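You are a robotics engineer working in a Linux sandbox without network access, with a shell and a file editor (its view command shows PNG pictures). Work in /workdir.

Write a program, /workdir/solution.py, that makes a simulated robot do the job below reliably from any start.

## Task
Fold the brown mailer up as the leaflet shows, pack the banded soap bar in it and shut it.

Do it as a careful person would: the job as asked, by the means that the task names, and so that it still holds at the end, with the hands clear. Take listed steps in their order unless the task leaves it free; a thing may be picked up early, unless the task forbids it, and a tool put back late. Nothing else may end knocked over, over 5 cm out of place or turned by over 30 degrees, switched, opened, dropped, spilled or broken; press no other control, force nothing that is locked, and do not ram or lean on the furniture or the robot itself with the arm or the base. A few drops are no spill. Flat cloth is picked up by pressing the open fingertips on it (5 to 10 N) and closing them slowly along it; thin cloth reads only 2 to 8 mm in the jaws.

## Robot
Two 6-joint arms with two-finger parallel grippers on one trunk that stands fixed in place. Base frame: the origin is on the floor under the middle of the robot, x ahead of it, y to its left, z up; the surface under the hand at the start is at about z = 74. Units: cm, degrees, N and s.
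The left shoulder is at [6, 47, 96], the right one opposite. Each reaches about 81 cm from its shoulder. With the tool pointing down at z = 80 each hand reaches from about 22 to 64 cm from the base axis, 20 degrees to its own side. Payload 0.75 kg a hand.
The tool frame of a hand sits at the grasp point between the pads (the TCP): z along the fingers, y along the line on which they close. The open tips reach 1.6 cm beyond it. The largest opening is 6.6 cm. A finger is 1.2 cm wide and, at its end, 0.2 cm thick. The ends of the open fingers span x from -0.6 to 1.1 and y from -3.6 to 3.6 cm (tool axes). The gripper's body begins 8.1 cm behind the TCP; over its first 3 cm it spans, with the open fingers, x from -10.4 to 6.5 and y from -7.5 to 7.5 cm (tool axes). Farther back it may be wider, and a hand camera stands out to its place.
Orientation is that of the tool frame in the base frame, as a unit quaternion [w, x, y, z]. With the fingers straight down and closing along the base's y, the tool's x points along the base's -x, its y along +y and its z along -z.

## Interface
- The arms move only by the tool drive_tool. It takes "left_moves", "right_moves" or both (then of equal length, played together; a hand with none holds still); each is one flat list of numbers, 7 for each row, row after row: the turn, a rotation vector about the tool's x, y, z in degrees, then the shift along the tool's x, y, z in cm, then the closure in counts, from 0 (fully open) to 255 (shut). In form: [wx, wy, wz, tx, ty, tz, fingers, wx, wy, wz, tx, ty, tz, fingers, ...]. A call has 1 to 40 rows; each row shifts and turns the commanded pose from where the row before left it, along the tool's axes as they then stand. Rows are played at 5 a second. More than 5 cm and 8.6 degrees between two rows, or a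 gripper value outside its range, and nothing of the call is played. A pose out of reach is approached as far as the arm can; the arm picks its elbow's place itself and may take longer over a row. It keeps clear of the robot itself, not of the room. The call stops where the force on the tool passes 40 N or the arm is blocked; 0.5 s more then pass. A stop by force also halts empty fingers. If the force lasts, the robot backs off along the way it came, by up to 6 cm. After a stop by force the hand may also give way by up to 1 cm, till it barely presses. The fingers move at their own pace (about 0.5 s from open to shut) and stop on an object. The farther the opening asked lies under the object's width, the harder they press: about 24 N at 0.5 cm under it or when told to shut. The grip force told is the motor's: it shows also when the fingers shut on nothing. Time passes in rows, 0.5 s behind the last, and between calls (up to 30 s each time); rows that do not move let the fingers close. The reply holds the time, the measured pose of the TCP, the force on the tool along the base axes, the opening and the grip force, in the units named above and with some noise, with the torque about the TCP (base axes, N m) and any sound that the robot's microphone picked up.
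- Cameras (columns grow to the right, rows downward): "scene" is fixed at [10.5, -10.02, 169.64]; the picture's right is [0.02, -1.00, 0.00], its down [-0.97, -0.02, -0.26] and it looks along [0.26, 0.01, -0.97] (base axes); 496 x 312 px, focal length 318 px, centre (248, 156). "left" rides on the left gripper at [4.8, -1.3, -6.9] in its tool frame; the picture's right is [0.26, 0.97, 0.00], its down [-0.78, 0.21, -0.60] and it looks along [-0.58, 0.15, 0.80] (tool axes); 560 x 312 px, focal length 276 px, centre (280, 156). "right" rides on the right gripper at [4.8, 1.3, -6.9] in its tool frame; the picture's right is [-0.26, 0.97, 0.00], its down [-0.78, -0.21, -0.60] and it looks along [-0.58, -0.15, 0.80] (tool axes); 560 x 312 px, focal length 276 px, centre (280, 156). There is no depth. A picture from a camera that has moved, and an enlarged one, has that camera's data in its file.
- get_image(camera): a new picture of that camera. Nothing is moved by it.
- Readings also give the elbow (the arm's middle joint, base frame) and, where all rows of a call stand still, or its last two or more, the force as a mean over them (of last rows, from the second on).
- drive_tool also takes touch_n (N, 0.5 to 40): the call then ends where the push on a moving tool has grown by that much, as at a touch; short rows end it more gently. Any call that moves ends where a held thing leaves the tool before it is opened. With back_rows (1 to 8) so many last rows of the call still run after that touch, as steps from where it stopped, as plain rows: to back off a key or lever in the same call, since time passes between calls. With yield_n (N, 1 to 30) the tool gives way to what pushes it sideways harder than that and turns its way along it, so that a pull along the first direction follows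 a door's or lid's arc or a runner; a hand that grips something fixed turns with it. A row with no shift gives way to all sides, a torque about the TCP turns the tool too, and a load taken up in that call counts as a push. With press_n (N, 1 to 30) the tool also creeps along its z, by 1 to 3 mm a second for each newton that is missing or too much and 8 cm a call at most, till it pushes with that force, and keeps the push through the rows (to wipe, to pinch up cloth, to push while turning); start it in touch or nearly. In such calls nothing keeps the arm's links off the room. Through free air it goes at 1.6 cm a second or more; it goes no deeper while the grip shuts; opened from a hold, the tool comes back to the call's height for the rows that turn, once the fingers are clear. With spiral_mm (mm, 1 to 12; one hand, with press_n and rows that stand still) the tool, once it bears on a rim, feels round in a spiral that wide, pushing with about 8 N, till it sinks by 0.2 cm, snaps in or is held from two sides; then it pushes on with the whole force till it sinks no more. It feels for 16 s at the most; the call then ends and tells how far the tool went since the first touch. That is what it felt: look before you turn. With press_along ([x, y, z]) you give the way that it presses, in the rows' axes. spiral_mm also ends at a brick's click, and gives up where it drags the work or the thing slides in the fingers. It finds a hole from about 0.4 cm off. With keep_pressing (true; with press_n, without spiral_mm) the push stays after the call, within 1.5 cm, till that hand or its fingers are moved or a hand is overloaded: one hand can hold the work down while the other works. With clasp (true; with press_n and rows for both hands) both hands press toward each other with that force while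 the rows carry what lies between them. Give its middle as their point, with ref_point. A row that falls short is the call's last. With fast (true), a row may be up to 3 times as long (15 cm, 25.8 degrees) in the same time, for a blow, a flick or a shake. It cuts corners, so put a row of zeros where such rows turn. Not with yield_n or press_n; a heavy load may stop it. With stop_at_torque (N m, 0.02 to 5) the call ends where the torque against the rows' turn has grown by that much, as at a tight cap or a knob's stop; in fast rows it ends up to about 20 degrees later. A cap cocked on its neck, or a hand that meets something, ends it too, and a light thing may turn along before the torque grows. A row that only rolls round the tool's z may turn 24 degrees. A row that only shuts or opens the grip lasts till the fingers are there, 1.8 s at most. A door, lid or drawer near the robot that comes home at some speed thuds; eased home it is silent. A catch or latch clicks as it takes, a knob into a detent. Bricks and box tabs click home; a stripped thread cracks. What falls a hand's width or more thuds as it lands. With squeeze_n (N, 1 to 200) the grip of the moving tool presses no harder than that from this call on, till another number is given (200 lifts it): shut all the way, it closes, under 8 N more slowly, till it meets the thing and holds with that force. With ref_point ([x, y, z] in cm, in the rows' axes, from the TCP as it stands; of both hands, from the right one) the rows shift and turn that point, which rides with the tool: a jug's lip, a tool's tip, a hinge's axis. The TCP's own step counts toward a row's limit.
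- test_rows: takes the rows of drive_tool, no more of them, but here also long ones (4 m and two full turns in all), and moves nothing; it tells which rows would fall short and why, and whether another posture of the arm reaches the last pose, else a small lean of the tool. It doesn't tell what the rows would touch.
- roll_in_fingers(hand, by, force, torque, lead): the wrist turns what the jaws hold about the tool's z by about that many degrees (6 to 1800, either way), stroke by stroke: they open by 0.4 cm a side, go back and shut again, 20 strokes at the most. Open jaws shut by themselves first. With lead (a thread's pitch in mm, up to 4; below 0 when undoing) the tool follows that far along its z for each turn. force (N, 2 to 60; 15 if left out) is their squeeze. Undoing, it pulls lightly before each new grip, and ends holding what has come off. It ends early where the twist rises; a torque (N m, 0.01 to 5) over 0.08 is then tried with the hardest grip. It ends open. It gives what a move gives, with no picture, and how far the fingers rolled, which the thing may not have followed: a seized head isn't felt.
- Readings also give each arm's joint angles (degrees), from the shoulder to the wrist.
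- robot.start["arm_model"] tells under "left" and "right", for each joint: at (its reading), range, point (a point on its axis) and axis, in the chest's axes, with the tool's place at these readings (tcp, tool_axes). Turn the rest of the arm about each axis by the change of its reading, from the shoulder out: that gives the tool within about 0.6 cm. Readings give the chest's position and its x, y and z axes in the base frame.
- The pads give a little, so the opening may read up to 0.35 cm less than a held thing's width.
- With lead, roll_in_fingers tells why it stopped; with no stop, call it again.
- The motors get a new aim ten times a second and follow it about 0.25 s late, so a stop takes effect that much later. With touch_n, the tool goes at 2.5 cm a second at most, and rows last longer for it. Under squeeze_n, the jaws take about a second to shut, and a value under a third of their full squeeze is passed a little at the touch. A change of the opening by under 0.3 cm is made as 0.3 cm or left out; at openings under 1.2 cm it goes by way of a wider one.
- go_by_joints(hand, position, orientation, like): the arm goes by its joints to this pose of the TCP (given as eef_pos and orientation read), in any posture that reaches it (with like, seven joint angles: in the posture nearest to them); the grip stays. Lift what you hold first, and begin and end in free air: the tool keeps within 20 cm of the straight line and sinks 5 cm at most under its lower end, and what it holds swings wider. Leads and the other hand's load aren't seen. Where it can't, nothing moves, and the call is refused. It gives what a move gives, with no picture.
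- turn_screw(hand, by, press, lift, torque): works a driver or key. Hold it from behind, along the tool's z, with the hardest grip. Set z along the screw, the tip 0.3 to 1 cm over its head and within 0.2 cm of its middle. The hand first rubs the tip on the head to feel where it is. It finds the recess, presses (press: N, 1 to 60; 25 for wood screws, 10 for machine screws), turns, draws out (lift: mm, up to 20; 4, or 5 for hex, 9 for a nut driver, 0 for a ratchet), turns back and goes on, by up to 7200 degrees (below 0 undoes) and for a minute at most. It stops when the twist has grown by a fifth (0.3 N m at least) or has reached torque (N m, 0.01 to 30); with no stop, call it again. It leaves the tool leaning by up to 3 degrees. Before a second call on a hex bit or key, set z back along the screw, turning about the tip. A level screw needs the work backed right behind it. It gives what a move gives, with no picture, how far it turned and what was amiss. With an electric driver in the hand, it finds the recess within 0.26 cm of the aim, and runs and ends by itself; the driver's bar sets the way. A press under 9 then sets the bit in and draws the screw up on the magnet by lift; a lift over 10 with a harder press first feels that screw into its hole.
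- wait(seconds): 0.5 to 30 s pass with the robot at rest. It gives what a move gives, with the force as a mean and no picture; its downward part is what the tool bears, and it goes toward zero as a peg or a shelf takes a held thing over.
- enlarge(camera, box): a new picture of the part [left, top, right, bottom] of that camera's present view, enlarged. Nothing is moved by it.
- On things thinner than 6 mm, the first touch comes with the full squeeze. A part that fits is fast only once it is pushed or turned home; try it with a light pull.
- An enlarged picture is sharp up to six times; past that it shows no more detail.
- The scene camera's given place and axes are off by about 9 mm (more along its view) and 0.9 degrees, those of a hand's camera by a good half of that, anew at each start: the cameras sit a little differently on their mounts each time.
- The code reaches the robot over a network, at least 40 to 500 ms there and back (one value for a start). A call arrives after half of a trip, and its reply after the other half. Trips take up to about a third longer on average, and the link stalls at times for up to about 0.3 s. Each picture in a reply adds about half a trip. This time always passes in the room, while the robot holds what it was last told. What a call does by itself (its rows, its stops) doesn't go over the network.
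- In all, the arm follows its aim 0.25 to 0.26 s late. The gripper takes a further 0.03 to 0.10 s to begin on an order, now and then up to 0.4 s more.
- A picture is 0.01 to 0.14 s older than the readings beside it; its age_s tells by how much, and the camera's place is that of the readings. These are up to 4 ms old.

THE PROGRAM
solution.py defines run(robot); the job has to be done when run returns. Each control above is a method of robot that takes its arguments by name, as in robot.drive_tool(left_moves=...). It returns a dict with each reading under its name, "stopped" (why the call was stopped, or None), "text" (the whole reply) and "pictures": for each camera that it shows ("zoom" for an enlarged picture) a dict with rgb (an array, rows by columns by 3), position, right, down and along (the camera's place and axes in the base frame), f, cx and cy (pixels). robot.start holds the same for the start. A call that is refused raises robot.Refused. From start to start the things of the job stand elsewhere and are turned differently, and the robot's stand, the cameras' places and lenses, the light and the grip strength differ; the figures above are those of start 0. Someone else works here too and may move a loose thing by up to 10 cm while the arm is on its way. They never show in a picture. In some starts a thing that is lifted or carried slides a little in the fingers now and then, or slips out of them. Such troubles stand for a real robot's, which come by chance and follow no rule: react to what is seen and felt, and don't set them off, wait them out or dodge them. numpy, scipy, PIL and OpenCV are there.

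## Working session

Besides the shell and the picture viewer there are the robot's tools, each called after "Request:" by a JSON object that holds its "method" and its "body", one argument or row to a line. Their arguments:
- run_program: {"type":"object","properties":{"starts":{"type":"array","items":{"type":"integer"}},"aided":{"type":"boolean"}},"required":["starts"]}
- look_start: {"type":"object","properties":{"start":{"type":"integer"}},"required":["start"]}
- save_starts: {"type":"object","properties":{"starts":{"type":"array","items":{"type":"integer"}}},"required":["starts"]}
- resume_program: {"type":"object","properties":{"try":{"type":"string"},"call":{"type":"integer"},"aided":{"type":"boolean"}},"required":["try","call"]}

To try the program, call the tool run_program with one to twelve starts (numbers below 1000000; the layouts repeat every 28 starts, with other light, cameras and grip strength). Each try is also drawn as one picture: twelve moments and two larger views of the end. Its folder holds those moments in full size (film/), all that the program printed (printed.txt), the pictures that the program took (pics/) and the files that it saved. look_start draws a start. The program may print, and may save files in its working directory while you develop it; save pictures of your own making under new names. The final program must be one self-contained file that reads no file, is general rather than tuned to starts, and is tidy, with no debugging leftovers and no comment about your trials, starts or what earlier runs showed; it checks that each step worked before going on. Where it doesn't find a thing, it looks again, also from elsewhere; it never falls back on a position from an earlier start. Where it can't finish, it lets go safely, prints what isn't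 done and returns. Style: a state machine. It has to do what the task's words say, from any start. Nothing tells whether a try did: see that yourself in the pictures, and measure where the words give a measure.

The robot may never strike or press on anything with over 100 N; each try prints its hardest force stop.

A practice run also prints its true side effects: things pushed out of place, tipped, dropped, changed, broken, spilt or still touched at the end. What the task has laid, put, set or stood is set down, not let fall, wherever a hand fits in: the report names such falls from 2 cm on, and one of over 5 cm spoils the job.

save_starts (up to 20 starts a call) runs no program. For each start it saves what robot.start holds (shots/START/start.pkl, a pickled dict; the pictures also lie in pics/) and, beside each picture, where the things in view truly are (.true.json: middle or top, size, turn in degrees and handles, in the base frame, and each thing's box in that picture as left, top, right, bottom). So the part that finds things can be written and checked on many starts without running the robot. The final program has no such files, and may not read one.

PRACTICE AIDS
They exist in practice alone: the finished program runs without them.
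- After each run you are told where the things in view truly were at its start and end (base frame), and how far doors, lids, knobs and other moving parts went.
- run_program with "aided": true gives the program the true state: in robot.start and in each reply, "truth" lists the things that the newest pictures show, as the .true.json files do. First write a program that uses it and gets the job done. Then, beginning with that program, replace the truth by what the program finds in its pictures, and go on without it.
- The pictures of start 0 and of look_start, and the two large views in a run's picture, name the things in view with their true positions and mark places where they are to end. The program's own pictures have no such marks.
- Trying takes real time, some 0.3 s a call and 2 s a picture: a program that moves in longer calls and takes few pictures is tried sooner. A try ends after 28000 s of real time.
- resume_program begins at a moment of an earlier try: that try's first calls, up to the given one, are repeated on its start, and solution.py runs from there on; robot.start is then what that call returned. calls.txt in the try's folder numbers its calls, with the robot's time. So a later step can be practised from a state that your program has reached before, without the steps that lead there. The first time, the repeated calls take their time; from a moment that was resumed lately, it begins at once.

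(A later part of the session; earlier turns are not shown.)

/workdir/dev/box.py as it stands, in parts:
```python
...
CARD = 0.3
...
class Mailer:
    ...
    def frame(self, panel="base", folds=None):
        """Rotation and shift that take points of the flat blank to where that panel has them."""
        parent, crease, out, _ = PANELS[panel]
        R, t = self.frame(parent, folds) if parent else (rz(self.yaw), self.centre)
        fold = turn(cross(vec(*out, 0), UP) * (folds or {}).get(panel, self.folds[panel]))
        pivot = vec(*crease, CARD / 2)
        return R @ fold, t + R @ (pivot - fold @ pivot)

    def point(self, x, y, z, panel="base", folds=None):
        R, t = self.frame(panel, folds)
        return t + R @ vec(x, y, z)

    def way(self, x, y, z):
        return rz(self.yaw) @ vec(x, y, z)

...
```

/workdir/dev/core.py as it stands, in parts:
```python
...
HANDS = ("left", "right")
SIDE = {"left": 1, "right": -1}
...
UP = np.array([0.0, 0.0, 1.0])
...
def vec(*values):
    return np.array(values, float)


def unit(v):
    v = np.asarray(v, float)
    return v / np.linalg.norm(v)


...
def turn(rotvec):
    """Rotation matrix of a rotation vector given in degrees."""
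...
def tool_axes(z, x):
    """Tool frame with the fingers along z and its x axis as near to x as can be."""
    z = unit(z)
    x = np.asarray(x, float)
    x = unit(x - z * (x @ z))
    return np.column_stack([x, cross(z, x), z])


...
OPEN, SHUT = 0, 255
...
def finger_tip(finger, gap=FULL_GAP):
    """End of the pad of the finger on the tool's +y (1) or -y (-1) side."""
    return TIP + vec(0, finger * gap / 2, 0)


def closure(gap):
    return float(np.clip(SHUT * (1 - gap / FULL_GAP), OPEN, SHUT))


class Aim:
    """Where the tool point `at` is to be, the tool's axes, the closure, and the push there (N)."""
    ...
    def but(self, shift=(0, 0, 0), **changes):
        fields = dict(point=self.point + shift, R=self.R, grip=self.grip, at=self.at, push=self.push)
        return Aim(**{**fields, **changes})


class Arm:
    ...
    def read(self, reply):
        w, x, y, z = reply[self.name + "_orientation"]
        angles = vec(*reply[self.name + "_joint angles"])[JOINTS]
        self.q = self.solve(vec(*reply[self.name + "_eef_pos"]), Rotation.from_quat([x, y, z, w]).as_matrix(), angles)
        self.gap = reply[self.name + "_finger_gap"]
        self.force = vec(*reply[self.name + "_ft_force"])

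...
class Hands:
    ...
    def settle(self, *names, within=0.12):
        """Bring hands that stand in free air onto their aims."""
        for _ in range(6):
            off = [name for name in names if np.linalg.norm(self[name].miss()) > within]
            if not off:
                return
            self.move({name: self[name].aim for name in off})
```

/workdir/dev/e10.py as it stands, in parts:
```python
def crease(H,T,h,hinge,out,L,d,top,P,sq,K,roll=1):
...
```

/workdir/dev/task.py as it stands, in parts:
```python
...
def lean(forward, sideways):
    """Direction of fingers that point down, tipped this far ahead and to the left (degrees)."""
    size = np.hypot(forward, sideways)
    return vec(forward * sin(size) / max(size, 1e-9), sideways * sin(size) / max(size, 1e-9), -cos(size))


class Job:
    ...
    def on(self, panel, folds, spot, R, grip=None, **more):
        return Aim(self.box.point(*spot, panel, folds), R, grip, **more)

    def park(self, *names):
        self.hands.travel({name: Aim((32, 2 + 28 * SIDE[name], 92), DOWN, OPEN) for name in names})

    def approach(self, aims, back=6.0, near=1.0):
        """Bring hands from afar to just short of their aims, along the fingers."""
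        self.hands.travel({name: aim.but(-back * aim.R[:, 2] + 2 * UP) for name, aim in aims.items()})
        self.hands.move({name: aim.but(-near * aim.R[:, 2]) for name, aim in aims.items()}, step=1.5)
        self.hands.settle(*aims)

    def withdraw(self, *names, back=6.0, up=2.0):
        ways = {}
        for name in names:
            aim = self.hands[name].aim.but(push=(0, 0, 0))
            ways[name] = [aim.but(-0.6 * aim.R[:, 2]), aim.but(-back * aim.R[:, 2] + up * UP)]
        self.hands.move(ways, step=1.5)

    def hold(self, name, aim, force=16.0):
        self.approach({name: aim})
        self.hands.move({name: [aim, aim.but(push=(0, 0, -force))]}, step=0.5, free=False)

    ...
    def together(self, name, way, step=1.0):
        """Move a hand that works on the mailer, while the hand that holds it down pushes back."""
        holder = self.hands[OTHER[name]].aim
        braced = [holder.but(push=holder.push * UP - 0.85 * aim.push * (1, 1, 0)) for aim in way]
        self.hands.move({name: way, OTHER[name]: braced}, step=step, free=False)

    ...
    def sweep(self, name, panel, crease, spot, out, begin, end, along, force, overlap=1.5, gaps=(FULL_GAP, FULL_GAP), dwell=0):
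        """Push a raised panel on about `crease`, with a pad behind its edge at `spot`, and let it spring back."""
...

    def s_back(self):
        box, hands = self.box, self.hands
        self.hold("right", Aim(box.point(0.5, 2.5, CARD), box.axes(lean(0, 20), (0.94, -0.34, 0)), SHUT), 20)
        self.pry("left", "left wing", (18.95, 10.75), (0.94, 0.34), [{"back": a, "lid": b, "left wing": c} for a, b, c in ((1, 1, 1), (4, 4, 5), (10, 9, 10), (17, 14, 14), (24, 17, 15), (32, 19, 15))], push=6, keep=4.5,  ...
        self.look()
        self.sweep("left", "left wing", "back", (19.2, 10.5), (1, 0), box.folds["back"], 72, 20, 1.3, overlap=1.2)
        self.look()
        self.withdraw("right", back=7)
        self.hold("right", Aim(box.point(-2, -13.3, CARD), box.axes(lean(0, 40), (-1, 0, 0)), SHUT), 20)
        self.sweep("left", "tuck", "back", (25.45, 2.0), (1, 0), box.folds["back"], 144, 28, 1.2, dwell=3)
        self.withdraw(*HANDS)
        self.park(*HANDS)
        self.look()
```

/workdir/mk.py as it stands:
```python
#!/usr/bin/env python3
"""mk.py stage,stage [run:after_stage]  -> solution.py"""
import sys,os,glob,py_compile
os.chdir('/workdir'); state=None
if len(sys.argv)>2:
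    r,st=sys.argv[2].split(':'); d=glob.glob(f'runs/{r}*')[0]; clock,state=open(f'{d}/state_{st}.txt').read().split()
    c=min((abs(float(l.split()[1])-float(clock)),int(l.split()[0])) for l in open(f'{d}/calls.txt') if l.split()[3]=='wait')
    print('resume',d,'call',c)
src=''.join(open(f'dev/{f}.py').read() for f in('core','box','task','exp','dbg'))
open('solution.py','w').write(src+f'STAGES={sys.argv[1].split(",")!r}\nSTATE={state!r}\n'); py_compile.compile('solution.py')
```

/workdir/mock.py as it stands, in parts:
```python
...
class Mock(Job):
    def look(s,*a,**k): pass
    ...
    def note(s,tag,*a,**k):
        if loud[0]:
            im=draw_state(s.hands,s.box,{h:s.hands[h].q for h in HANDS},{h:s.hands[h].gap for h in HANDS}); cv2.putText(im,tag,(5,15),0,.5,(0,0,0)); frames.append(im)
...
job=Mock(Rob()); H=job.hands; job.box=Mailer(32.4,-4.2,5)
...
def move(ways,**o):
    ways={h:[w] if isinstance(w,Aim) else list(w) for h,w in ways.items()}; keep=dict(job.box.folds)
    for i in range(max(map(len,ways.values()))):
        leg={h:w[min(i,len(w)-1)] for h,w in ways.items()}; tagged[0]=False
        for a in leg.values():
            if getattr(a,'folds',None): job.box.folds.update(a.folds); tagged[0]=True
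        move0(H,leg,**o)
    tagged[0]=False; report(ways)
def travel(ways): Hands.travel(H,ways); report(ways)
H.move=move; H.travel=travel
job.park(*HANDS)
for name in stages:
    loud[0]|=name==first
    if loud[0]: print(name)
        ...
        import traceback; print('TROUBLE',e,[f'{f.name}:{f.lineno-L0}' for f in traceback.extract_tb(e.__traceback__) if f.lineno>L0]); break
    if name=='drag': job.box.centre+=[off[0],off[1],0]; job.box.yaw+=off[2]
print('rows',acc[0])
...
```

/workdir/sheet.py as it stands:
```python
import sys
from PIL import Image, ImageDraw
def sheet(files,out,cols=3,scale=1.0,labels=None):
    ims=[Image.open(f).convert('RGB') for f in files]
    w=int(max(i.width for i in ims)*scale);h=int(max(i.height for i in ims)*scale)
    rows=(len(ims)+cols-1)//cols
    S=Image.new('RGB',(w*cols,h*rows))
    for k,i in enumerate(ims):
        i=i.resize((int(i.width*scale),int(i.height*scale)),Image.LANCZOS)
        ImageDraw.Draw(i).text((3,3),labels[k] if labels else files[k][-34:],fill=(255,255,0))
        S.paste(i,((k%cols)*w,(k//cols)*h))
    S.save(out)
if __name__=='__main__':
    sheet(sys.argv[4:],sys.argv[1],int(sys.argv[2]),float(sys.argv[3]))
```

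```bash
cd /workdir; awk '/def s_lift/,/# ------/' runs/033_start5/solution.py | head -50; cat runs/033_start5/out.txt runs/032_start5/out.txt; echo; awk '/def s_pinch/,/# ------/' runs/031_start5/solution.py | head -30; cat runs/031_start5/out.txt
```

```text
    def s_lift(self):
        box = self.box
        self.hold("right", Aim(box.point(-6.6, 0, CARD), box.axes(lean(0, 35), (-1, 0, 0)), SHUT), 24)
        self.note("held", "right", cam=False)
        self.pry("left", "left wing", (19.3, 9.77), (0.94, 0.34), (-0.34, 0.94, 0), [{"base": a, "front": a} for a in (2, 6, 12, 18, 24)])
        self.note("free", cam=False)


# ---------------------------------------------------------------- development aids
   held r miss [ 0.18 -0.27  0.05] F [-1. -0. 20.] gap 0.0
[4] held M [34.3  0. ] 12.0 (0, 74.2) 
   touch l miss [0.14 0.16 0.14] F [-4. 15.  8.] gap 6.61
[5] touch M [34.3  0. ] 12.0 (0, 74.2) 
   eased l miss [0.13 0.14 0.22] F [-0. 11.  0.] gap 6.61
[6] eased M [34.3  0. ] 12.0 (0, 74.2) 
   pry l miss [ 0.12  0.16 -0.37] F [20. -4. -6.] gap 6.61
[7] pry M [34.2  0. ] 12.0 (1, 74.2) 
   pry l miss [ 0.03  0.17 -0.23] F [16. -2. -4.] gap 6.61
[8] pry M [34.2  0. ] 12.0 (1, 74.3) back=4 Lw=3 lid=4
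   pry l miss [-0.06  0.12 -0.27] F [ 3.  7. -4.] gap 6.61
[9] pry M [34.2  0. ] 12.0 (4, 74.5) back=8 front=4 Lw=7 lid=7
   pry l miss [-2.73 -3.02 -0.3 ] F [-8.  6. -3.] gap 6.58
[10] pry M [34.2  0. ] 12.0 (0, 74.2) 
   pry l miss [-2.27 -2.65 -0.49] F [ 7. -6. -3.] gap 6.58
[11] pry M [34.2  0. ] 12.0 (0, 74.2) 
   pried l miss [-2.27 -2.65 -0.49] F [ 7. -6. -3.] gap 6.58
[12] pried M [34.2  0. ] 12.0 (0, 74.2) 
[13] free M [34.2  0. ] 12.0 (0, 74.2) 
[1] look M [32.4 -4.2] 5.0 (0, 74.1) 
[2] look M [34.2 -0.2] 12.0 (0, 74.2) 
[3] look M [34.2  0. ] 12.0 (0, 74.2) 
   held r miss [ 0.15 -0.2   0.06] F [ 1.  2. 22.] gap 0.0
[4] held M [34.3  0.1] 12.0 (0, 74.2) 
   touch l miss [0.26 0.11 0.14] F [-4. 13. -0.] gap 6.61
[5] touch M [34.3  0.1] 12.0 (0, 74.2) 
   pried l miss [-2.71 -2.84 -0.45] F [ 4. -5. -3.] gap 6.58
[6] pried M [34.3  0.1] 12.0 (0, 74.2) 
[7] free M [34.3  0.1] 12.0 (0, 74.2) 

def s_pinch(s):
    T=(-6,-4.5,-3,-2,-1,0,1.5,3,5,7)
    s.pinch3('left','front',(-5.15,4.5),5.45,(0,1,0),T); s.snap('free')
    s.pinch3('left','left inner',(-2.6,15.01),5.37,(-1,0,0),T); s.snap('free')
Job.s_pinch=s_pinch

# ---------------------------------------------------------------- development aids
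   down fold 0.0 gap 6.58 0.1 Fz 4.8 anchor -0.38 0.26 pad 6.19 -0.06
   sq fold 0.0 gap 5.74 7.3 Fz 8.5 anchor -0.33 0.24 pad 5.40 -0.01
   tilt-6 fold -0.0 gap 5.74 7.3 Fz 10.8 anchor -0.33 0.24 pad 5.40 -0.07
   tilt-4.5 fold 1.3 gap 5.74 7.5 Fz 7.9 anchor -0.33 0.25 pad 5.40 0.06
   tilt-3 fold 2.0 gap 5.38 2.9 Fz 4.3 anchor 0.12 0.26 pad 5.50 0.20
   tilt-2 fold 2.7 gap 5.29 6.1 Fz 7.7 anchor 0.19 0.26 pad 5.48 0.29
   tilt-1 fold 3.6 gap 5.29 5.8 Fz 7.1 anchor 0.16 0.26 pad 5.45 0.39
   tilt0 fold 4.4 gap 5.29 5.6 Fz 7.3 anchor 0.16 0.27 pad 5.44 0.47
   tilt1.5 fold 5.1 gap 5.29 6.0 Fz 9.0 anchor 0.17 0.29 pad 5.45 0.60
   tilt3 fold 0.0 gap 5.07 0.1 Fz 5.9 anchor 0.21 0.28 pad 5.26 0.71
   tilt5 fold 0.0 gap 5.07 0.0 Fz 5.0 anchor 0.22 0.26 pad 5.25 0.86
   tilt7 fold 0.0 gap 5.07 0.0 Fz 3.5 anchor 0.19 0.29 pad 5.20 1.04
[3] free M [34.4 -0.3] 3.0 (0, 74.2) 
   down fold -0.0 gap 6.47 0.1 Fz 2.2 anchor -0.42 0.38 pad 6.04 0.04
   sq fold 0.1 gap 5.21 4.3 Fz 5.2 anchor 0.08 0.31 pad 5.28 0.06
   tilt-6 fold 0.1 gap 5.07 0.6 Fz 17.1 anchor 0.24 0.50 pad 5.29 0.06
   tilt-4.5 fold 0.1 gap 5.04 0.0 Fz 13.2 anchor 0.27 0.37 pad 5.30 0.07
   tilt-3 fold 0.3 gap 5.04 0.1 Fz 12.3 anchor 0.27 0.33 pad 5.31 0.15
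   tilt-2 fold 0.4 gap 5.04 0.1 Fz 13.0 anchor 0.24 0.32 pad 5.28 0.20
   tilt-1 fold 0.4 gap 5.01 0.0 Fz 16.1 anchor 0.27 0.31 pad 5.27 0.31
   tilt0 fold 0.4 gap 5.01 0.2 Fz 13.0 anchor 0.27 0.31 pad 5.27 0.38
   tilt1.5 fold 0.4 gap 5.01 0.1 Fz 14.6 anchor 0.25 0.30 pad 5.25 0.50
   tilt3 fold 0.4 gap 5.01 0.0 Fz 12.2 anchor 0.26 0.32 pad 5.26 0.64
   tilt5 fold 0.4 gap 5.04 0.1 Fz 9.4 anchor 0.25 0.33 pad 5.27 0.80
   tilt7 fold 0.4 gap 5.04 0.1 Fz 8.9 anchor 0.24 0.32 pad 5.24 0.96
[4] free M [34.5 -1.1] 3.0 (0, 74.2) 
```

```bash
cd /workdir; python3 - <<'E'
import re
s=open('dev/task.py').read()
i=s.index('    def s_back(self):')
s=s[:i]+'''    def tilt(self, name, angle):
        """Take the standing front wall by its faces and tip the whole blank up about the front crease."""
        def aim(tilt, gap):
            axes = self.box.frame("front", {"base": tilt})[0]
            R = tool_axes(axes @ vec(1, 0, 0), axes @ vec(0, SIDE[name], 0))
            return self.on("front", {"base": tilt}, (-7.6, 3.0 * SIDE[name], CARD / 2), R, closure(gap))
        self.approach({name: aim(0, 3.0)}, back=6.0, near=0.0)
        self.hands.move({name: aim(0, 0)}, free=False, dwell=2)
        self.hands.move({name: [aim(a, 0) for a in np.linspace(0, angle, 4)]}, step=0.5, free=False)
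        return aim(angle, 3.0)

    def s_back(self):
        box, hands = self.box, self.hands
        R = box.axes(lean(0, -52), (-1, 0, 0))
        pad = finger_tip(1) - 2.5 * UP
        under = Aim(box.point(16.8, 12.38, 2.3), R, OPEN, at=pad)
        hands.travel({"left": under.but(box.way(0, 6, 5))})
        hands.move({"left": under.but(box.way(0, 7, 0.5))})
        release = self.tilt("right", 11)
        self.note("tilted", "right", cam="left")
        hands.move({"left": under}, step=1.5)
        hands.move({"right": release}, free=False)
        self.withdraw("right", back=5)
        self.note("rests", "left")
        box.folds["base"] = 0
        self.hold("right", Aim(box.point(-0.5, 1.0, CARD), box.axes(lean(0, 28), (-0.5, -0.87, 0)), SHUT), 20)
        self.note("held", "left")

        def aim(back, lid=8, wing=12, load=1.0):
            folds = {"back": back, "lid": lid, "left wing": wing}
            return self.on("left wing", folds, (16.8, 12.38, 0), R, OPEN, at=pad, push=load * 2.0 * box.frame("lid", folds)[0][:, 2])
        self.together("left", [aim(a) for a in np.linspace(8, 62, 6)], step=1.5)
        self.note("up", "left", cam=False)
        self.together("left", [aim(a, 0, 0, 0) for a in np.linspace(55, 22, 4)], step=2.5)
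        hands.move({"left": hands["left"].aim.but(box.way(0, 7, 1))})
        self.withdraw("right", back=7)
        self.look()

    def s_back2(self):
        box, hands = self.box, self.hands
        self.hold("right", Aim(box.point(-2, -13.3, CARD), box.axes(lean(0, 40), (-1, 0, 0)), SHUT), 20)
        self.sweep("left", "tuck", "back", (25.45, 0.0), (1, 0), box.folds["back"], 144, 28, 1.2, dwell=3, gaps=(6.6, 3.0))
        self.withdraw(*HANDS)
        self.park(*HANDS)
        self.look()
'''
open('dev/task.py','w').write(s)
m=open('mock.py').read()
m=m.replace("    if name=='drag':","    job.box.folds.update(AFTER.get(name,{}))\n    if name=='drag':").replace("job.park(*HANDS)\n","job.park(*HANDS)\nAFTER={'front':{'front':80},'back':{'back':30,'lid':0,'left wing':0,'base':0},'back2':{'back':80}}\n")
open('mock.py','w').write(m)
E
./mock.py drag,front,back,back2 back
```

```text
back
  approach:30<hold:41 r  r.cam/front=1.0
  hold:42<s_back:170 r  r.cam/front=0.2
  together:77<s_back:176 lr  r.cam/front=0.2 r.rail/lid=0.9
  together:77<s_back:178 lr  r.cam/front=0.2
  withdraw:38<s_back:180 r  r.cam/front=0.3
back2
  sweep:118<s_back2:186 l q2=38..65 q3=19..99 
  sweep:119<s_back2:186 l q3=23..29 
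rows 427
```

```bash
cd /workdir; sed -i 's|box.point(-0.5, 1.0, CARD), box.axes(lean(0, 28), (-0.5, -0.87, 0))|box.point(-1.0, 1.0, CARD), box.axes(lean(5, 12), (0, -1, 0))|' dev/task.py; ./mock.py drag,front,back,back2 back; ./mk.py back 043:front
```

```text
back
back2
  sweep:118<s_back2:186 l q2=38..65 q3=19..99 
  sweep:119<s_back2:186 l q3=23..29 
rows 428
resume runs/043_start5 call (0.0, 58)
```

Request:
{"method": "resume_program", "body": {
  "try": "runs/043_start5",
  "call": 58,
  "aided": true
}}

```text
start 5: the program crashed; ended at 118 s after 2 calls; force stops 0; side effects: none; picture: runs/047_start5/film.png
truly, at the start (base frame, cm): brown mailer middle [32.4, -4.2, 74.1], turned -85.0 degrees; banded soap bar middle [46.8, -27.5, 75.5], turned 14.0 degrees; brown mailer inside top [32.8, -4.1, 74.3], turned -85.0 degrees; brown mailer left outer wall middle [31.4, 7.4, 74.1], turned to -0.0 degrees (shut 90.0, open 0.0); brown mailer left wall top middle [31.1, 10.5, 74.1], turned to -0.0 degrees (shut 90.0, open 0.0); brown mailer left back ear middle [39.2, 7.2, 74.1], turned to 0.0 degrees (shut 90.0, open 0.0); brown mailer left inner wall middle [30.8, 13.5, 74.1], turned to -0.0 degrees (shut 90.0, open 0.0); brown mailer left front ear middle [23.7, 5.9, 74.1], turned to -0.0 degrees (shut 90.0, open 0.0); guest soap middle [44.8, -37.0, 76.7], turned -93.0 degrees; brown mailer back wall middle [40.3, -3.5, 74.1], turned to -0.0 degrees (shut 90.0, open 0.0); guest soap middle [38.8, -37.0, 76.7], turned -88.0 degrees; brown mailer left lid wing middle [47.2, 6.8, 74.1], turned to 0.0 degrees (shut 90.0, open 0.0); brown mailer front wall middle [24.5, -4.8, 74.1], turned to 0.0 degrees (shut 90.0, open 0.0);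 guest soap middle [32.8, -37.0, 76.7], turned -92.0 degrees; brown mailer lid middle [48.0, -2.8, 74.1], turned to -0.0 degrees (shut 90.0, open 0.0); brown mailer right inner wall middle [33.9, -21.8, 74.1], turned to -0.0 degrees (shut 90.0, open 0.0)
truly, at the end (base frame, cm): brown mailer middle [35.8, 0.7, 74.2], turned -78.0 degrees; banded soap bar middle [46.8, -27.5, 75.5], turned 14.0 degrees; brown mailer inside top [36.2, 0.8, 74.3], turned -78.0 degrees; brown mailer left lid wing middle [49.2, 13.4, 74.2], turned to 0.0 degrees (shut 90.0, open 0.0); brown mailer left back ear middle [41.2, 12.8, 74.2], turned to 0.1 degrees (shut 90.0, open 0.0); brown mailer lid middle [51.1, 3.9, 74.2], turned to -0.0 degrees (shut 90.0, open 0.0); brown mailer left inner wall middle [32.2, 18.0, 74.2], turned to -0.0 degrees (shut 90.0, open 0.0); brown mailer left wall top middle [32.8, 15.1, 74.2], turned to -0.0 degrees (shut 90.0, open 0.0); brown mailer tuck flap middle [58.3, 5.4, 74.2], turned to 0.0 degrees (shut 90.0, open 0.0); brown mailer left outer wall middle [33.4, 12.0, 74.2], turned to 0.0 degrees (shut 90.0, open 0.0); brown mailer back wall middle [43.5, 2.3, 74.2], turned to 0.0 degrees (shut 90.0, open 0.0); guest soap middle [32.8, -37.0, 76.7], turned -92.0 degrees; guest soap middle [26.8, -37.0, 76.7], turned -87.0 degrees; guest soap middle [38.8, -37.0, 76.7], turned -88.0 degrees; brown mailer right inner wall middle [39.4, -16.6, 74.2], turned to -0.0 degrees (shut 90.0, open 0.0); brown mailer right wall top middle [38.8, -13.7, 74.2], turned to 0.0 degrees (shut 90.0, open 0.0)
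truly, parts that move: brown mailer left outer wall turns from 90 (shut) to 0 (open) degrees: -0 at the start, -0 to -0 on the way, 0 at the end; brown mailer left wall top turns from 90 (shut) to 0 (open) degrees: -0 at the start, -0 to -0 on the way, -0 at the end; brown mailer left back ear turns from 90 (shut) to 0 (open) degrees: 0 at the start, 0 to 0.1 on the way, 0.1 at the end; brown mailer left inner wall turns from 90 (shut) to 0 (open) degrees: -0 at the start, -0 to -0 on the way, -0 at the end; brown mailer left front ear turns from 90 (shut) to 0 (open) degrees: -0 at the start, -0 to -0 on the way, -0 at the end; brown mailer back wall turns from 90 (shut) to 0 (open) degrees: -0 at the start, -0 to -0 on the way, 0 at the end; brown mailer left lid wing turns from 90 (shut) to 0 (open) degrees: 0 at the start, 0 to 0 on the way, 0 at the end; brown mailer front wall turns from 90 (shut) to 0 (open) degrees: 0 at the start, 0 to 0 on the way, 0 at the end
Traceback (most recent call last):
  File "solution.py", line 661, in run
    getattr(job,'s_'+name)(); job.save(name)
    ~~~~~~~~~~~~~~~~~~~~~~^^
  File "solution.py", line 576, in s_back
    release = self.tilt("right", 11)
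TypeError: 'tuple' object is not callable
```

```bash
cd /workdir; sed -i 's/def tilt(self/def tip_up(self/; s/self.tilt("right"/self.tip_up("right"/' dev/task.py; ./mk.py back 043:front
```

```text
resume runs/043_start5 call (0.0, 58)
```

Request:
{"method": "resume_program", "body": {
  "try": "runs/043_start5",
  "call": 58,
  "aided": true
}}

```text
start 5: the program crashed; ended at 130 s after 11 calls; force stops 0; side effects: none; picture: runs/048_start5/film.png
truly, at the start (base frame, cm): brown mailer middle [32.4, -4.2, 74.1], turned -85.0 degrees; banded soap bar middle [46.8, -27.5, 75.5], turned 14.0 degrees; brown mailer inside top [32.8, -4.1, 74.3], turned -85.0 degrees; brown mailer left outer wall middle [31.4, 7.4, 74.1], turned to -0.0 degrees (shut 90.0, open 0.0); brown mailer left wall top middle [31.1, 10.5, 74.1], turned to -0.0 degrees (shut 90.0, open 0.0); brown mailer left back ear middle [39.2, 7.2, 74.1], turned to 0.0 degrees (shut 90.0, open 0.0); brown mailer left inner wall middle [30.8, 13.5, 74.1], turned to -0.0 degrees (shut 90.0, open 0.0); brown mailer left front ear middle [23.7, 5.9, 74.1], turned to -0.0 degrees (shut 90.0, open 0.0); guest soap middle [44.8, -37.0, 76.7], turned -93.0 degrees; brown mailer back wall middle [40.3, -3.5, 74.1], turned to -0.0 degrees (shut 90.0, open 0.0); guest soap middle [38.8, -37.0, 76.7], turned -88.0 degrees; brown mailer left lid wing middle [47.2, 6.8, 74.1], turned to 0.0 degrees (shut 90.0, open 0.0); brown mailer front wall middle [24.5, -4.8, 74.1], turned to 0.0 degrees (shut 90.0, open 0.0); guest soap middle [32.8, -37.0, 76.7], turned -92.0 degrees; brown mailer lid middle [48.0, -2.8, 74.1], turned to -0.0 degrees (shut 90.0, open 0.0); brown mailer right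 inner wall middle [33.9, -21.8, 74.1], turned to -0.0 degrees (shut 90.0, open 0.0)
truly, at the end (base frame, cm): brown mailer middle [35.8, 0.7, 74.2], turned -78.0 degrees; banded soap bar middle [46.8, -27.5, 75.5], turned 14.0 degrees; brown mailer inside top [36.2, 0.8, 74.3], turned -78.0 degrees; brown mailer right front ear middle [32.5, -11.0, 76.7], turned to -0.7 degrees (shut 90.0, open 0.0); brown mailer left lid wing middle [49.2, 13.4, 74.2], turned to 0.0 degrees (shut 90.0, open 0.0); brown mailer right wall top middle [38.8, -13.7, 74.2], turned to 0.0 degrees (shut 90.0, open 0.0); brown mailer right inner wall middle [39.4, -16.6, 74.2], turned to -0.0 degrees (shut 90.0, open 0.0); brown mailer left back ear middle [41.2, 12.8, 74.2], turned to 0.1 degrees (shut 90.0, open 0.0); brown mailer right outer wall middle [38.1, -10.7, 74.2], turned to 0.0 degrees (shut 90.0, open 0.0); brown mailer front wall middle [30.3, -0.5, 76.8], turned to 80.0 degrees (shut 90.0, open 0.0); brown mailer lid middle [51.1, 3.9, 74.2], turned to -0.0 degrees (shut 90.0, open 0.0); brown mailer left inner wall middle [32.2, 18.0, 74.2], turned to -0.0 degrees (shut 90.0, open 0.0); brown mailer left wall top middle [32.8, 15.1, 74.2], turned to -0.0 degrees (shut 90.0, open 0.0); brown mailer tuck flap middle [58.3, 5.4, 74.2], turned to 0.0 degrees (shut 90.0, open 0.0); brown mailer right back ear middle [45.6, -8.2, 74.2], turned to 0.0 degrees (shut 90.0, open 0.0); brown mailer left outer wall middle [33.4, 12.0, 74.2], turned to 0.0 degrees (shut 90.0, open 0.0)
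truly, parts that move: brown mailer left outer wall turns from 90 (shut) to 0 (open) degrees: -0 at the start, -0 to -0 on the way, 0 at the end; brown mailer left wall top turns from 90 (shut) to 0 (open) degrees: -0 at the start, -0 to -0 on the way, -0 at the end; brown mailer left back ear turns from 90 (shut) to 0 (open) degrees: 0 at the start, 0 to 0.1 on the way, 0.1 at the end; brown mailer left inner wall turns from 90 (shut) to 0 (open) degrees: -0 at the start, -0 to -0 on the way, -0 at the end; brown mailer left front ear turns from 90 (shut) to 0 (open) degrees: -0 at the start, -0 to -0 on the way, -0 at the end; brown mailer back wall turns from 90 (shut) to 0 (open) degrees: -0 at the start, -0 to -0 on the way, 0 at the end; brown mailer left lid wing turns from 90 (shut) to 0 (open) degrees: 0 at the start, 0 to 0 on the way, 0 at the end; brown mailer front wall turns from 90 (shut) to 0 (open) degrees: 0 at the start, 0 to 80 on the way, 80 at the end
Traceback (most recent call last):
  File "solution.py", line 661, in run
    getattr(job,'s_'+name)(); job.save(name)
    ~~~~~~~~~~~~~~~~~~~~~~^^
  File "solution.py", line 576, in s_back
    release = self.tip_up("right", 11)
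  File "solution.py", line 566, in tip_up
    self.hands.move({name: [aim(a, 0) for a in np.linspace(0, angle, 4)]}, step=0.5, free=False)
    ~~~~~~~~~~~~~~~^^^^^^^^^^^^^^^^^^^^^^^^^^^^^^^^^^^^^^^^^^^^^^^^^^^^^^^^^^^^^^^^^^^^^^^^^^^^^
  File "solution.py", line 321, in move
    self._follow(*self._trace(ways, step), free, dwell, **options)
                  ~~~~~~~~~~~^^^^^^^^^^^^
  File "solution.py", line 254, in _trace
    q[name] = self[name].readings_for(begin + (b.point - begin) * f - R @ b.at, R, q[name])
              ~~~~~~~~~~~~~~~~~~~~~~~^^^^^^^^^^^^^^^^^^^^^^^^^^^^^^^^^^^^^^^^^^^^^^^^^^^^^^
  File "solution.py", line 207, in readings_for
    raise Trouble(f"the {self.name} hand does not reach {np.round(p, 1)}")
<run_path>.Trouble: the right hand does not reach [27.3 -3.7 73.9]
```

```bash
cd /workdir; r=$(ls -d runs/* | tail -1); cat $r/out.txt; python3 sheet.py /tmp/s.png 3 1 $r/v_*.png
```

```text
Traceback (most recent call last):
  File "/workdir/sheet.py", line 14, in <module>
    sheet(sys.argv[4:],sys.argv[1],int(sys.argv[2]),float(sys.argv[3]))
    ~~~~~^^^^^^^^^^^^^^^^^^^^^^^^^^^^^^^^^^^^^^^^^^^^^^^^^^^^^^^^^^^^^^
  File "/workdir/sheet.py", line 4, in sheet
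    ims=[Image.open(f).convert('RGB') for f in files]
         ~~~~~~~~~~^^^
FileNotFoundError: [Errno 2] No such file or directory: 'runs/048_start5/v_*.png'
```

View /tmp/s.png

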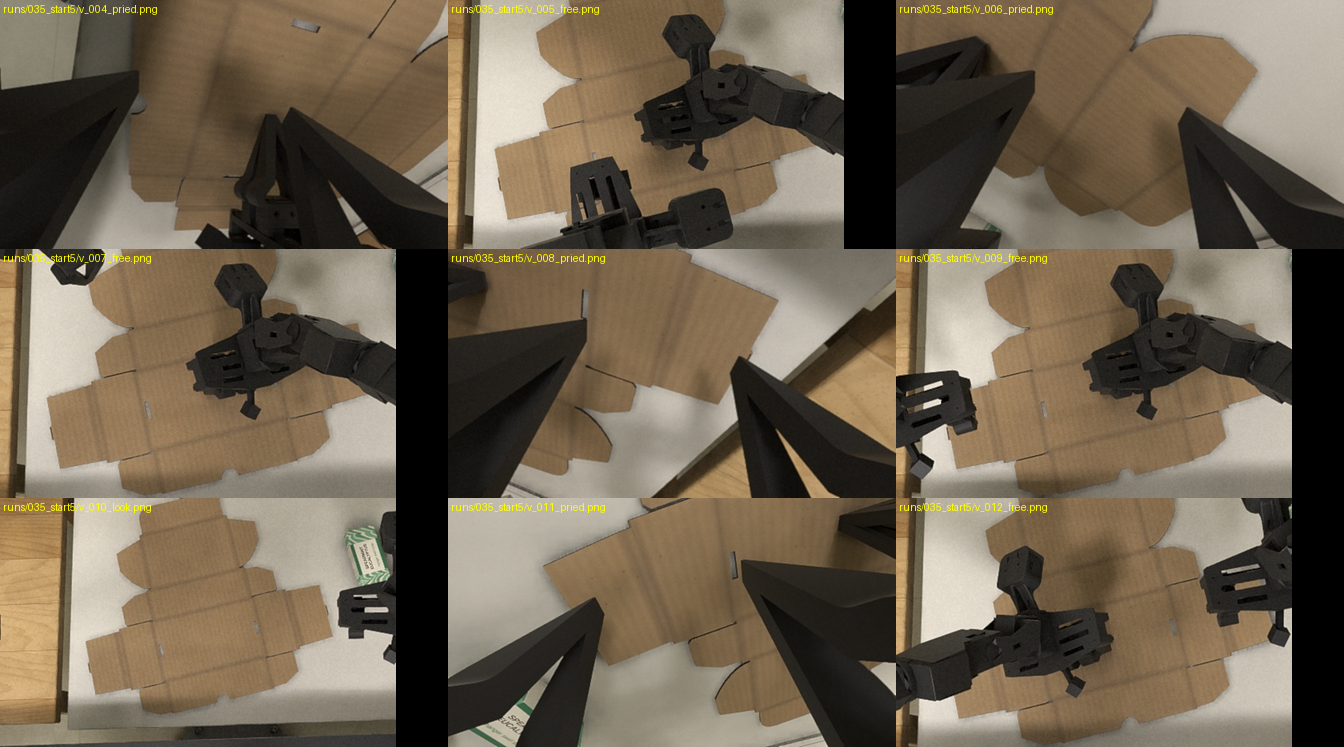

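```bash
cd /workdir; python3 - <<'E'
s=open('dev/task.py').read()
s=s.replace('''        R = box.axes(lean(0, -52), (-1, 0, 0))
''','''        box.folds["front"] = 80
        R = box.axes(lean(0, -52), (-1, 0, 0))
''')
open('dev/task.py','w').write(s)
E
cat > last.sh <<'E'
#!/bin/bash
cd /workdir; r=$(ls -d runs/* | tail -1); cat $r/out.txt; rm -f /tmp/s.png; python3 sheet.py /tmp/s.png ${1:-3} ${2:-0.9} $r/v_*.png 2>/dev/null
E
chmod +x last.sh; ./mk.py back 043:front
```

```text
resume runs/043_start5 call (0.0, 58)
```

Request:
{"method": "resume_program", "body": {
  "try": "runs/043_start5",
  "call": 58,
  "aided": true
}}

```text
start 5: the program ran to its end; ended at 169 s after 32 calls; force stops 0; side effects: none; picture: runs/049_start5/film.png
truly, at the start (base frame, cm): brown mailer middle [32.4, -4.2, 74.1], turned -85.0 degrees; banded soap bar middle [46.8, -27.5, 75.5], turned 14.0 degrees; brown mailer inside top [32.8, -4.1, 74.3], turned -85.0 degrees; brown mailer left outer wall middle [31.4, 7.4, 74.1], turned to -0.0 degrees (shut 90.0, open 0.0); brown mailer left wall top middle [31.1, 10.5, 74.1], turned to -0.0 degrees (shut 90.0, open 0.0); brown mailer left back ear middle [39.2, 7.2, 74.1], turned to 0.0 degrees (shut 90.0, open 0.0); brown mailer left inner wall middle [30.8, 13.5, 74.1], turned to -0.0 degrees (shut 90.0, open 0.0); brown mailer left front ear middle [23.7, 5.9, 74.1], turned to -0.0 degrees (shut 90.0, open 0.0); guest soap middle [44.8, -37.0, 76.7], turned -93.0 degrees; brown mailer back wall middle [40.3, -3.5, 74.1], turned to -0.0 degrees (shut 90.0, open 0.0); guest soap middle [38.8, -37.0, 76.7], turned -88.0 degrees; brown mailer left lid wing middle [47.2, 6.8, 74.1], turned to 0.0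 degrees (shut 90.0, open 0.0); brown mailer front wall middle [24.5, -4.8, 74.1], turned to 0.0 degrees (shut 90.0, open 0.0); guest soap middle [32.8, -37.0, 76.7], turned -92.0 degrees; brown mailer lid middle [48.0, -2.8, 74.1], turned to -0.0 degrees (shut 90.0, open 0.0); brown mailer right inner wall middle [33.9, -21.8, 74.1], turned to -0.0 degrees (shut 90.0, open 0.0)
truly, at the end (base frame, cm): brown mailer middle [35.9, 0.6, 74.2], turned -78.0 degrees; banded soap bar middle [46.8, -27.5, 75.5], turned 14.0 degrees; brown mailer inside top [36.3, 0.6, 74.3], turned -78.0 degrees; brown mailer front wall middle [29.9, -0.7, 76.7], turned to 68.9 degrees (shut 90.0, open 0.0); brown mailer left lid wing middle [49.2, 13.3, 74.2], turned to 0.0 degrees (shut 90.0, open 0.0); brown mailer left back ear middle [41.3, 12.7, 74.2], turned to 0.1 degrees (shut 90.0, open 0.0); brown mailer left front ear middle [27.7, 9.8, 76.6], turned to -0.7 degrees (shut 90.0, open 0.0); brown mailer back wall middle [43.6, 2.2, 74.2], turned to -0.0 degrees (shut 90.0, open 0.0); brown mailer left outer wall middle [33.5, 11.9, 74.2], turned to 0.0 degrees (shut 90.0, open 0.0); brown mailer right outer wall middle [38.3, -10.8, 74.2], turned to 0.0 degrees (shut 90.0, open 0.0); brown mailer left inner wall middle [32.2, 17.8, 74.2], turned to -0.0 degrees (shut 90.0, open 0.0); brown mailer left wall top middle [32.8, 14.9, 74.2], turned to -0.0 degrees (shut 90.0, open 0.0); brown mailer right back ear middle [45.7, -8.3, 74.2], turned to 0.0 degrees (shut 90.0, open 0.0); brown mailer lid middle [51.2, 3.8, 74.1], turned to 0.0 degrees (shut 90.0, open 0.0); brown mailer right wall top middle [39.0, -13.8, 74.2], turned to -0.0 degrees (shut 90.0, open 0.0); brown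 mailer tuck flap middle [58.4, 5.3, 74.1], turned to 0.0 degrees (shut 90.0, open 0.0)
truly, parts that move: brown mailer left outer wall turns from 90 (shut) to 0 (open) degrees: -0 at the start, -0 to -0 on the way, 0 at the end; brown mailer left wall top turns from 90 (shut) to 0 (open) degrees: -0 at the start, -0 to -0 on the way, -0 at the end; brown mailer left back ear turns from 90 (shut) to 0 (open) degrees: 0 at the start, 0 to 0.1 on the way, 0.1 at the end; brown mailer left inner wall turns from 90 (shut) to 0 (open) degrees: -0 at the start, -0 to -0 on the way, -0 at the end; brown mailer left front ear turns from 90 (shut) to 0 (open) degrees: -0 at the start, -0.7 to -0 on the way, -0.7 at the end; brown mailer back wall turns from 90 (shut) to 0 (open) degrees: -0 at the start, -0 to -0 on the way, -0 at the end; brown mailer left lid wing turns from 90 (shut) to 0 (open) degrees: 0 at the start, 0 to 0 on the way, 0 at the end; brown mailer front wall turns from 90 (shut) to 0 (open) degrees: 0 at the start, 0 to 80 on the way, 68.9 at the end
```

```bash
/workdir/last.sh
```

```text
   tilted r miss [0.02 0.05 0.09] F [-0.  0.  0.] gap 0.2
[9] tilted M [35.9  0.7] 12.0 (0, 74.2) front=69
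   rests l miss [-0.09 -0.13  0.13] F [-0.  1. -1.] gap 6.61
[10] rests M [35.9  0.7] 12.0 (0, 74.2) front=69
   held l miss [ 0.   -0.17  0.24] F [ 1. -0. -1.] gap 6.61
[11] held M [35.9  0.7] 12.0 (0, 74.1) front=69
   up l miss [-0.26 -0.42  0.13] F [ 4. -4. -1.] gap 6.61
[12] up M [35.9  0.6] 12.0 (0, 74.1) front=69
[13] look M [35.9  0.6] 12.0 (0, 74.2) front=69
```

View /tmp/s.png

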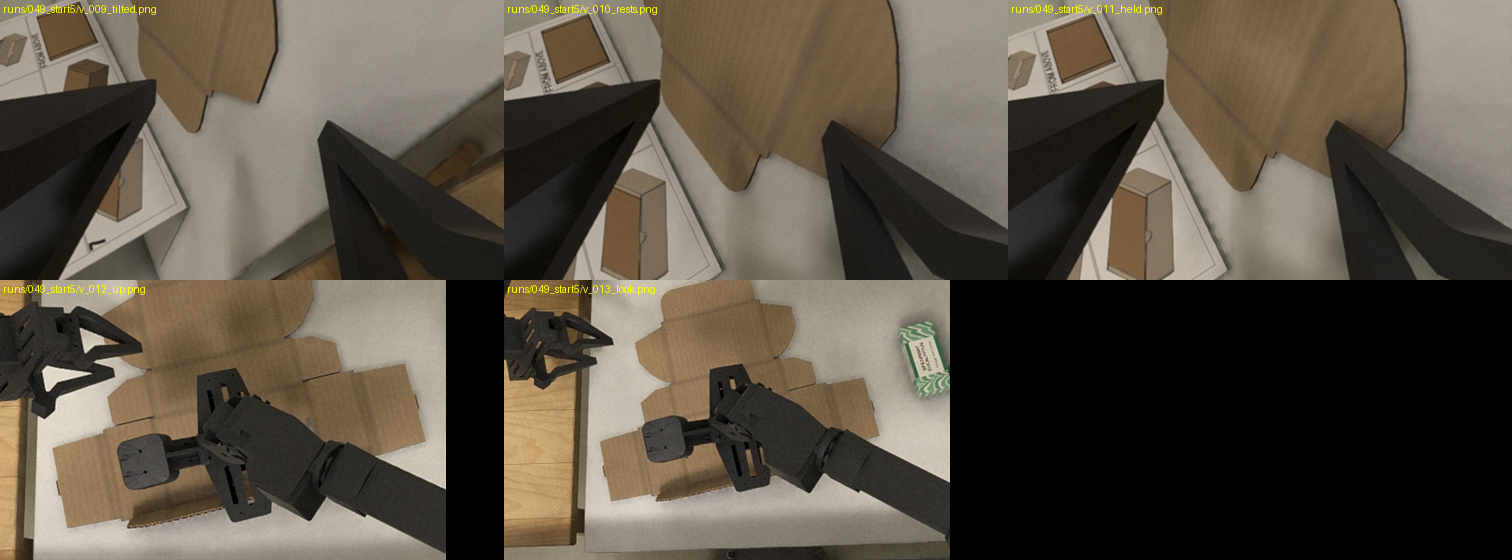

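```bash
cd /workdir; python3 - <<'E'
s=open('dev/task.py').read()
i=s.index('    def tip_up(self'); j=s.index('    def s_back(self):')
s=s[:i]+'''    def tip_up(self, name, y, pivots, angle):
        """Take the standing front wall by its faces at `y` and tip the blank about two of its corners."""
        box, hands = self.box, self.hands
        axes = box.frame("front", {"front": 86})[0]
        R = tool_axes(axes @ vec(1, 0, 0), axes @ vec(0, SIDE[name], 0))
        pinch = self.on("front", {"front": 86}, (-7.6, y, CARD / 2), R, SHUT)
        first, second = (box.point(*corner, 0) for corner in pivots)
        swings = [turn(unit(second - first) * a) for a in np.linspace(0, angle, 4)]
        way = [pinch.but(point=first + S @ (pinch.point - first), R=S @ R) for S in swings]
        self.approach({name: pinch.but(grip=closure(3.0))}, near=0.0)
        hands.move({name: pinch}, free=False, dwell=2)
        hands.move({name: way}, step=0.6, free=False)
        return way[::-1] + [pinch.but(grip=closure(3.0))]

'''+s[j:]
s=s.replace('release = self.tip_up("right", 11)','release = self.tip_up("right", 6.0, ((4.6, -20.4), (24.5, -7.0)), 8.5)').replace('hands.move({"right": release}, free=False)','hands.move({"right": release}, step=0.8, free=False)')
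s=s.replace("12.38, 2.3), R, OPEN","12.38, 2.2), R, OPEN")
open('dev/task.py','w').write(s)
E
./mock.py drag,front,back back;./mk.py back 043:front
```

```text
back
rows 325
resume runs/043_start5 call (0.0, 58)
```

Request:
{"method": "resume_program", "body": {
  "try": "runs/043_start5",
  "call": 58,
  "aided": true
}}

```text
start 5: the program ran to its end; ended at 160 s after 24 calls; force stops 0; side effects: none; picture: runs/050_start5/film.png
truly, at the start (base frame, cm): brown mailer middle [32.4, -4.2, 74.1], turned -85.0 degrees; banded soap bar middle [46.8, -27.5, 75.5], turned 14.0 degrees; brown mailer inside top [32.8, -4.1, 74.3], turned -85.0 degrees; brown mailer left outer wall middle [31.4, 7.4, 74.1], turned to -0.0 degrees (shut 90.0, open 0.0); brown mailer left wall top middle [31.1, 10.5, 74.1], turned to -0.0 degrees (shut 90.0, open 0.0); brown mailer left back ear middle [39.2, 7.2, 74.1], turned to 0.0 degrees (shut 90.0, open 0.0); brown mailer left inner wall middle [30.8, 13.5, 74.1], turned to -0.0 degrees (shut 90.0, open 0.0); brown mailer left front ear middle [23.7, 5.9, 74.1], turned to -0.0 degrees (shut 90.0, open 0.0); guest soap middle [44.8, -37.0, 76.7], turned -93.0 degrees; brown mailer back wall middle [40.3, -3.5, 74.1], turned to -0.0 degrees (shut 90.0, open 0.0); guest soap middle [38.8, -37.0, 76.7], turned -88.0 degrees; brown mailer left lid wing middle [47.2, 6.8, 74.1], turned to 0.0 degrees (shut 90.0, open 0.0); brown mailer front wall middle [24.5, -4.8, 74.1], turned to 0.0 degrees (shut 90.0, open 0.0); guest soap middle [32.8, -37.0, 76.7], turned -92.0 degrees; brown mailer lid middle [48.0, -2.8, 74.1], turned to -0.0 degrees (shut 90.0, open 0.0); brown mailer right inner wall middle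 [33.9, -21.8, 74.1], turned to -0.0 degrees (shut 90.0, open 0.0)
truly, at the end (base frame, cm): brown mailer middle [35.8, 0.3, 74.2], turned -79.0 degrees; banded soap bar middle [46.8, -27.5, 75.5], turned 14.0 degrees; brown mailer inside top [36.2, 0.4, 74.4], turned -79.0 degrees; brown mailer front wall middle [30.3, -0.8, 77.0], turned to 79.9 degrees (shut 90.0, open 0.0); brown mailer left lid wing middle [49.3, 12.7, 74.9], turned to 19.5 degrees (shut 90.0, open 0.0); brown mailer left back ear middle [41.3, 12.3, 74.2], turned to 0.0 degrees (shut 90.0, open 0.0); brown mailer left front ear middle [28.2, 9.7, 76.9], turned to -0.7 degrees (shut 90.0, open 0.0); brown mailer back wall middle [43.6, 1.8, 74.2], turned to 0.9 degrees (shut 90.0, open 0.0); brown mailer left outer wall middle [33.6, 11.7, 74.2], turned to 0.0 degrees (shut 90.0, open 0.0); brown mailer right outer wall middle [38.0, -11.1, 74.3], turned to 0.6 degrees (shut 90.0, open 0.0); brown mailer left inner wall middle [32.4, 17.6, 74.2], turned to -0.0 degrees (shut 90.0, open 0.0); brown mailer right back ear middle [45.5, -8.7, 74.2], turned to 0.2 degrees (shut 90.0, open 0.0); brown mailer left wall top middle [33.0, 14.7, 74.2], turned to -0.0 degrees (shut 90.0, open 0.0); brown mailer right wall top middle [38.6, -14.1, 74.3], turned to -0.0 degrees (shut 90.0, open 0.0); brown mailer lid middle [51.2, 3.3, 74.2], turned to 0.5 degrees (shut 90.0, open 0.0); brown mailer tuck flap middle [58.4, 4.7, 74.3], turned to -0.1 degrees (shut 90.0, open 0.0)
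truly, parts that move: brown mailer left outer wall turns from 90 (shut) to 0 (open) degrees: -0 at the start, -0 to -0 on the way, 0 at the end; brown mailer left wall top turns from 90 (shut) to 0 (open) degrees: -0 at the start, -0 to -0 on the way, -0 at the end; brown mailer left back ear turns from 90 (shut) to 0 (open) degrees: 0 at the start, 0 to 0.1 on the way, 0 at the end; brown mailer left inner wall turns from 90 (shut) to 0 (open) degrees: -0 at the start, -0 to -0 on the way, -0 at the end; brown mailer left front ear turns from 90 (shut) to 0 (open) degrees: -0 at the start, -0.7 to -0 on the way, -0.7 at the end; brown mailer back wall turns from 90 (shut) to 0 (open) degrees: -0 at the start, -0 to 5 on the way, 0.9 at the end; brown mailer left lid wing turns from 90 (shut) to 0 (open) degrees: 0 at the start, 0 to 19.5 on the way, 19.5 at the end; brown mailer front wall turns from 90 (shut) to 0 (open) degrees: 0 at the start, 0 to 86.4 on the way, 79.9 at the end
```

```bash
/workdir/last.sh
```

```text
   tilted r miss [-0.17 -0.01 -0.47] F [ 2.  4. -2.] gap 0.2
[9] tilted M [35.9  0.5] 12.0 (8, 76.7) front=86
   rests l miss [0.02 0.09 0.19] F [-2.  2. -1.] gap 6.61
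[10] rests M [35.9  0.6] 11.0 (3, 74.5) front=80 Lw=2
   held l miss [0.07 0.06 0.23] F [-1.  1. -0.] gap 6.61
[11] held M [36.   0.6] 11.0 (0, 74.1) back=5 front=80 Lw=8 lid=2
   up l miss [-0.4  -0.54 -0.03] F [ 8. -5. -4.] gap 6.61
[12] up M [36.   0.6] 11.0 (0, 74.1) front=80 Lw=20
[13] look M [35.8  0.3] 11.0 (1, 74.2) front=80 Lw=20
```

View /tmp/s.png

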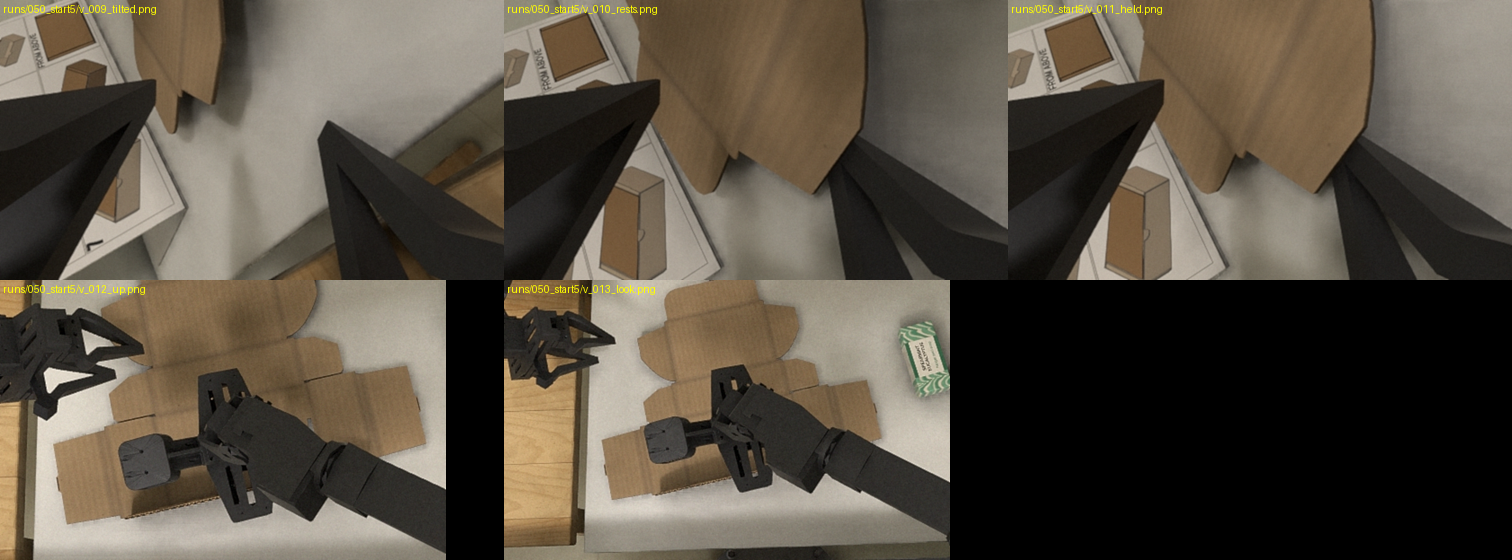

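```bash
cd /workdir; python3 - <<'E'
s=open('dev/task.py').read()
s=s.replace('''        R = box.axes(lean(0, -52), (-1, 0, 0))
        pad = finger_tip(1) - 2.5 * UP
        under = Aim(box.point(16.8, 12.38, 2.2), R, OPEN, at=pad)
        hands.travel({"left": under.but(box.way(0, 6, 5))})
        hands.move({"left": under.but(box.way(0, 7, 0.5))})
''','''        R = box.axes(lean(0, -55), (-1, 0, 0))
        pad = finger_tip(1) - 2.5 * UP
        under = Aim(box.point(22.7, 7.3, 2.0), R, OPEN, at=pad)
        hands.travel({"left": under.but(box.way(0, 5, 5))})
        hands.move({"left": under.but(box.way(0, 5, 0))})
        hands.settle("left")
''').replace("(24.5, -7.0)), 8.5)","(24.5, -7.0)), 10)")
s=s.replace('''        def aim(back, lid=8, wing=12, load=1.0):
            folds = {"back": back, "lid": lid, "left wing": wing}
            return self.on("left wing", folds, (16.8, 12.38, 0), R, OPEN, at=pad, push=load * 2.0 * box.frame("lid", folds)[0][:, 2])
        self.together("left", [aim(a) for a in np.linspace(8, 62, 6)], step=1.5)
''','''        def aim(back, lid, load=1.0):
            folds = {"back": back, "lid": lid}
            return self.on("tuck", folds, (22.7, 7.3, 0), R, OPEN, at=pad, push=load * 1.6 * box.frame("lid", folds)[0][:, 2])
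        self.together("left", [aim(a, min(a / 2, 10)) for a in np.linspace(8, 62, 6)], step=1.5)
''').replace("aim(a, 0, 0, 0) for a in np.linspace(55, 22, 4)","aim(a, 0, 0) for a in np.linspace(55, 22, 4)")
open('dev/task.py','w').write(s)
E
./mock.py drag,front,back back;./mk.py back 043:front
```

```text
back
  s_back:170 l  l.dummy/leaflet=0.0
  together:77<s_back:181 lr  l.dummy/leaflet=0.0
rows 335
resume runs/043_start5 call (0.0, 58)
```

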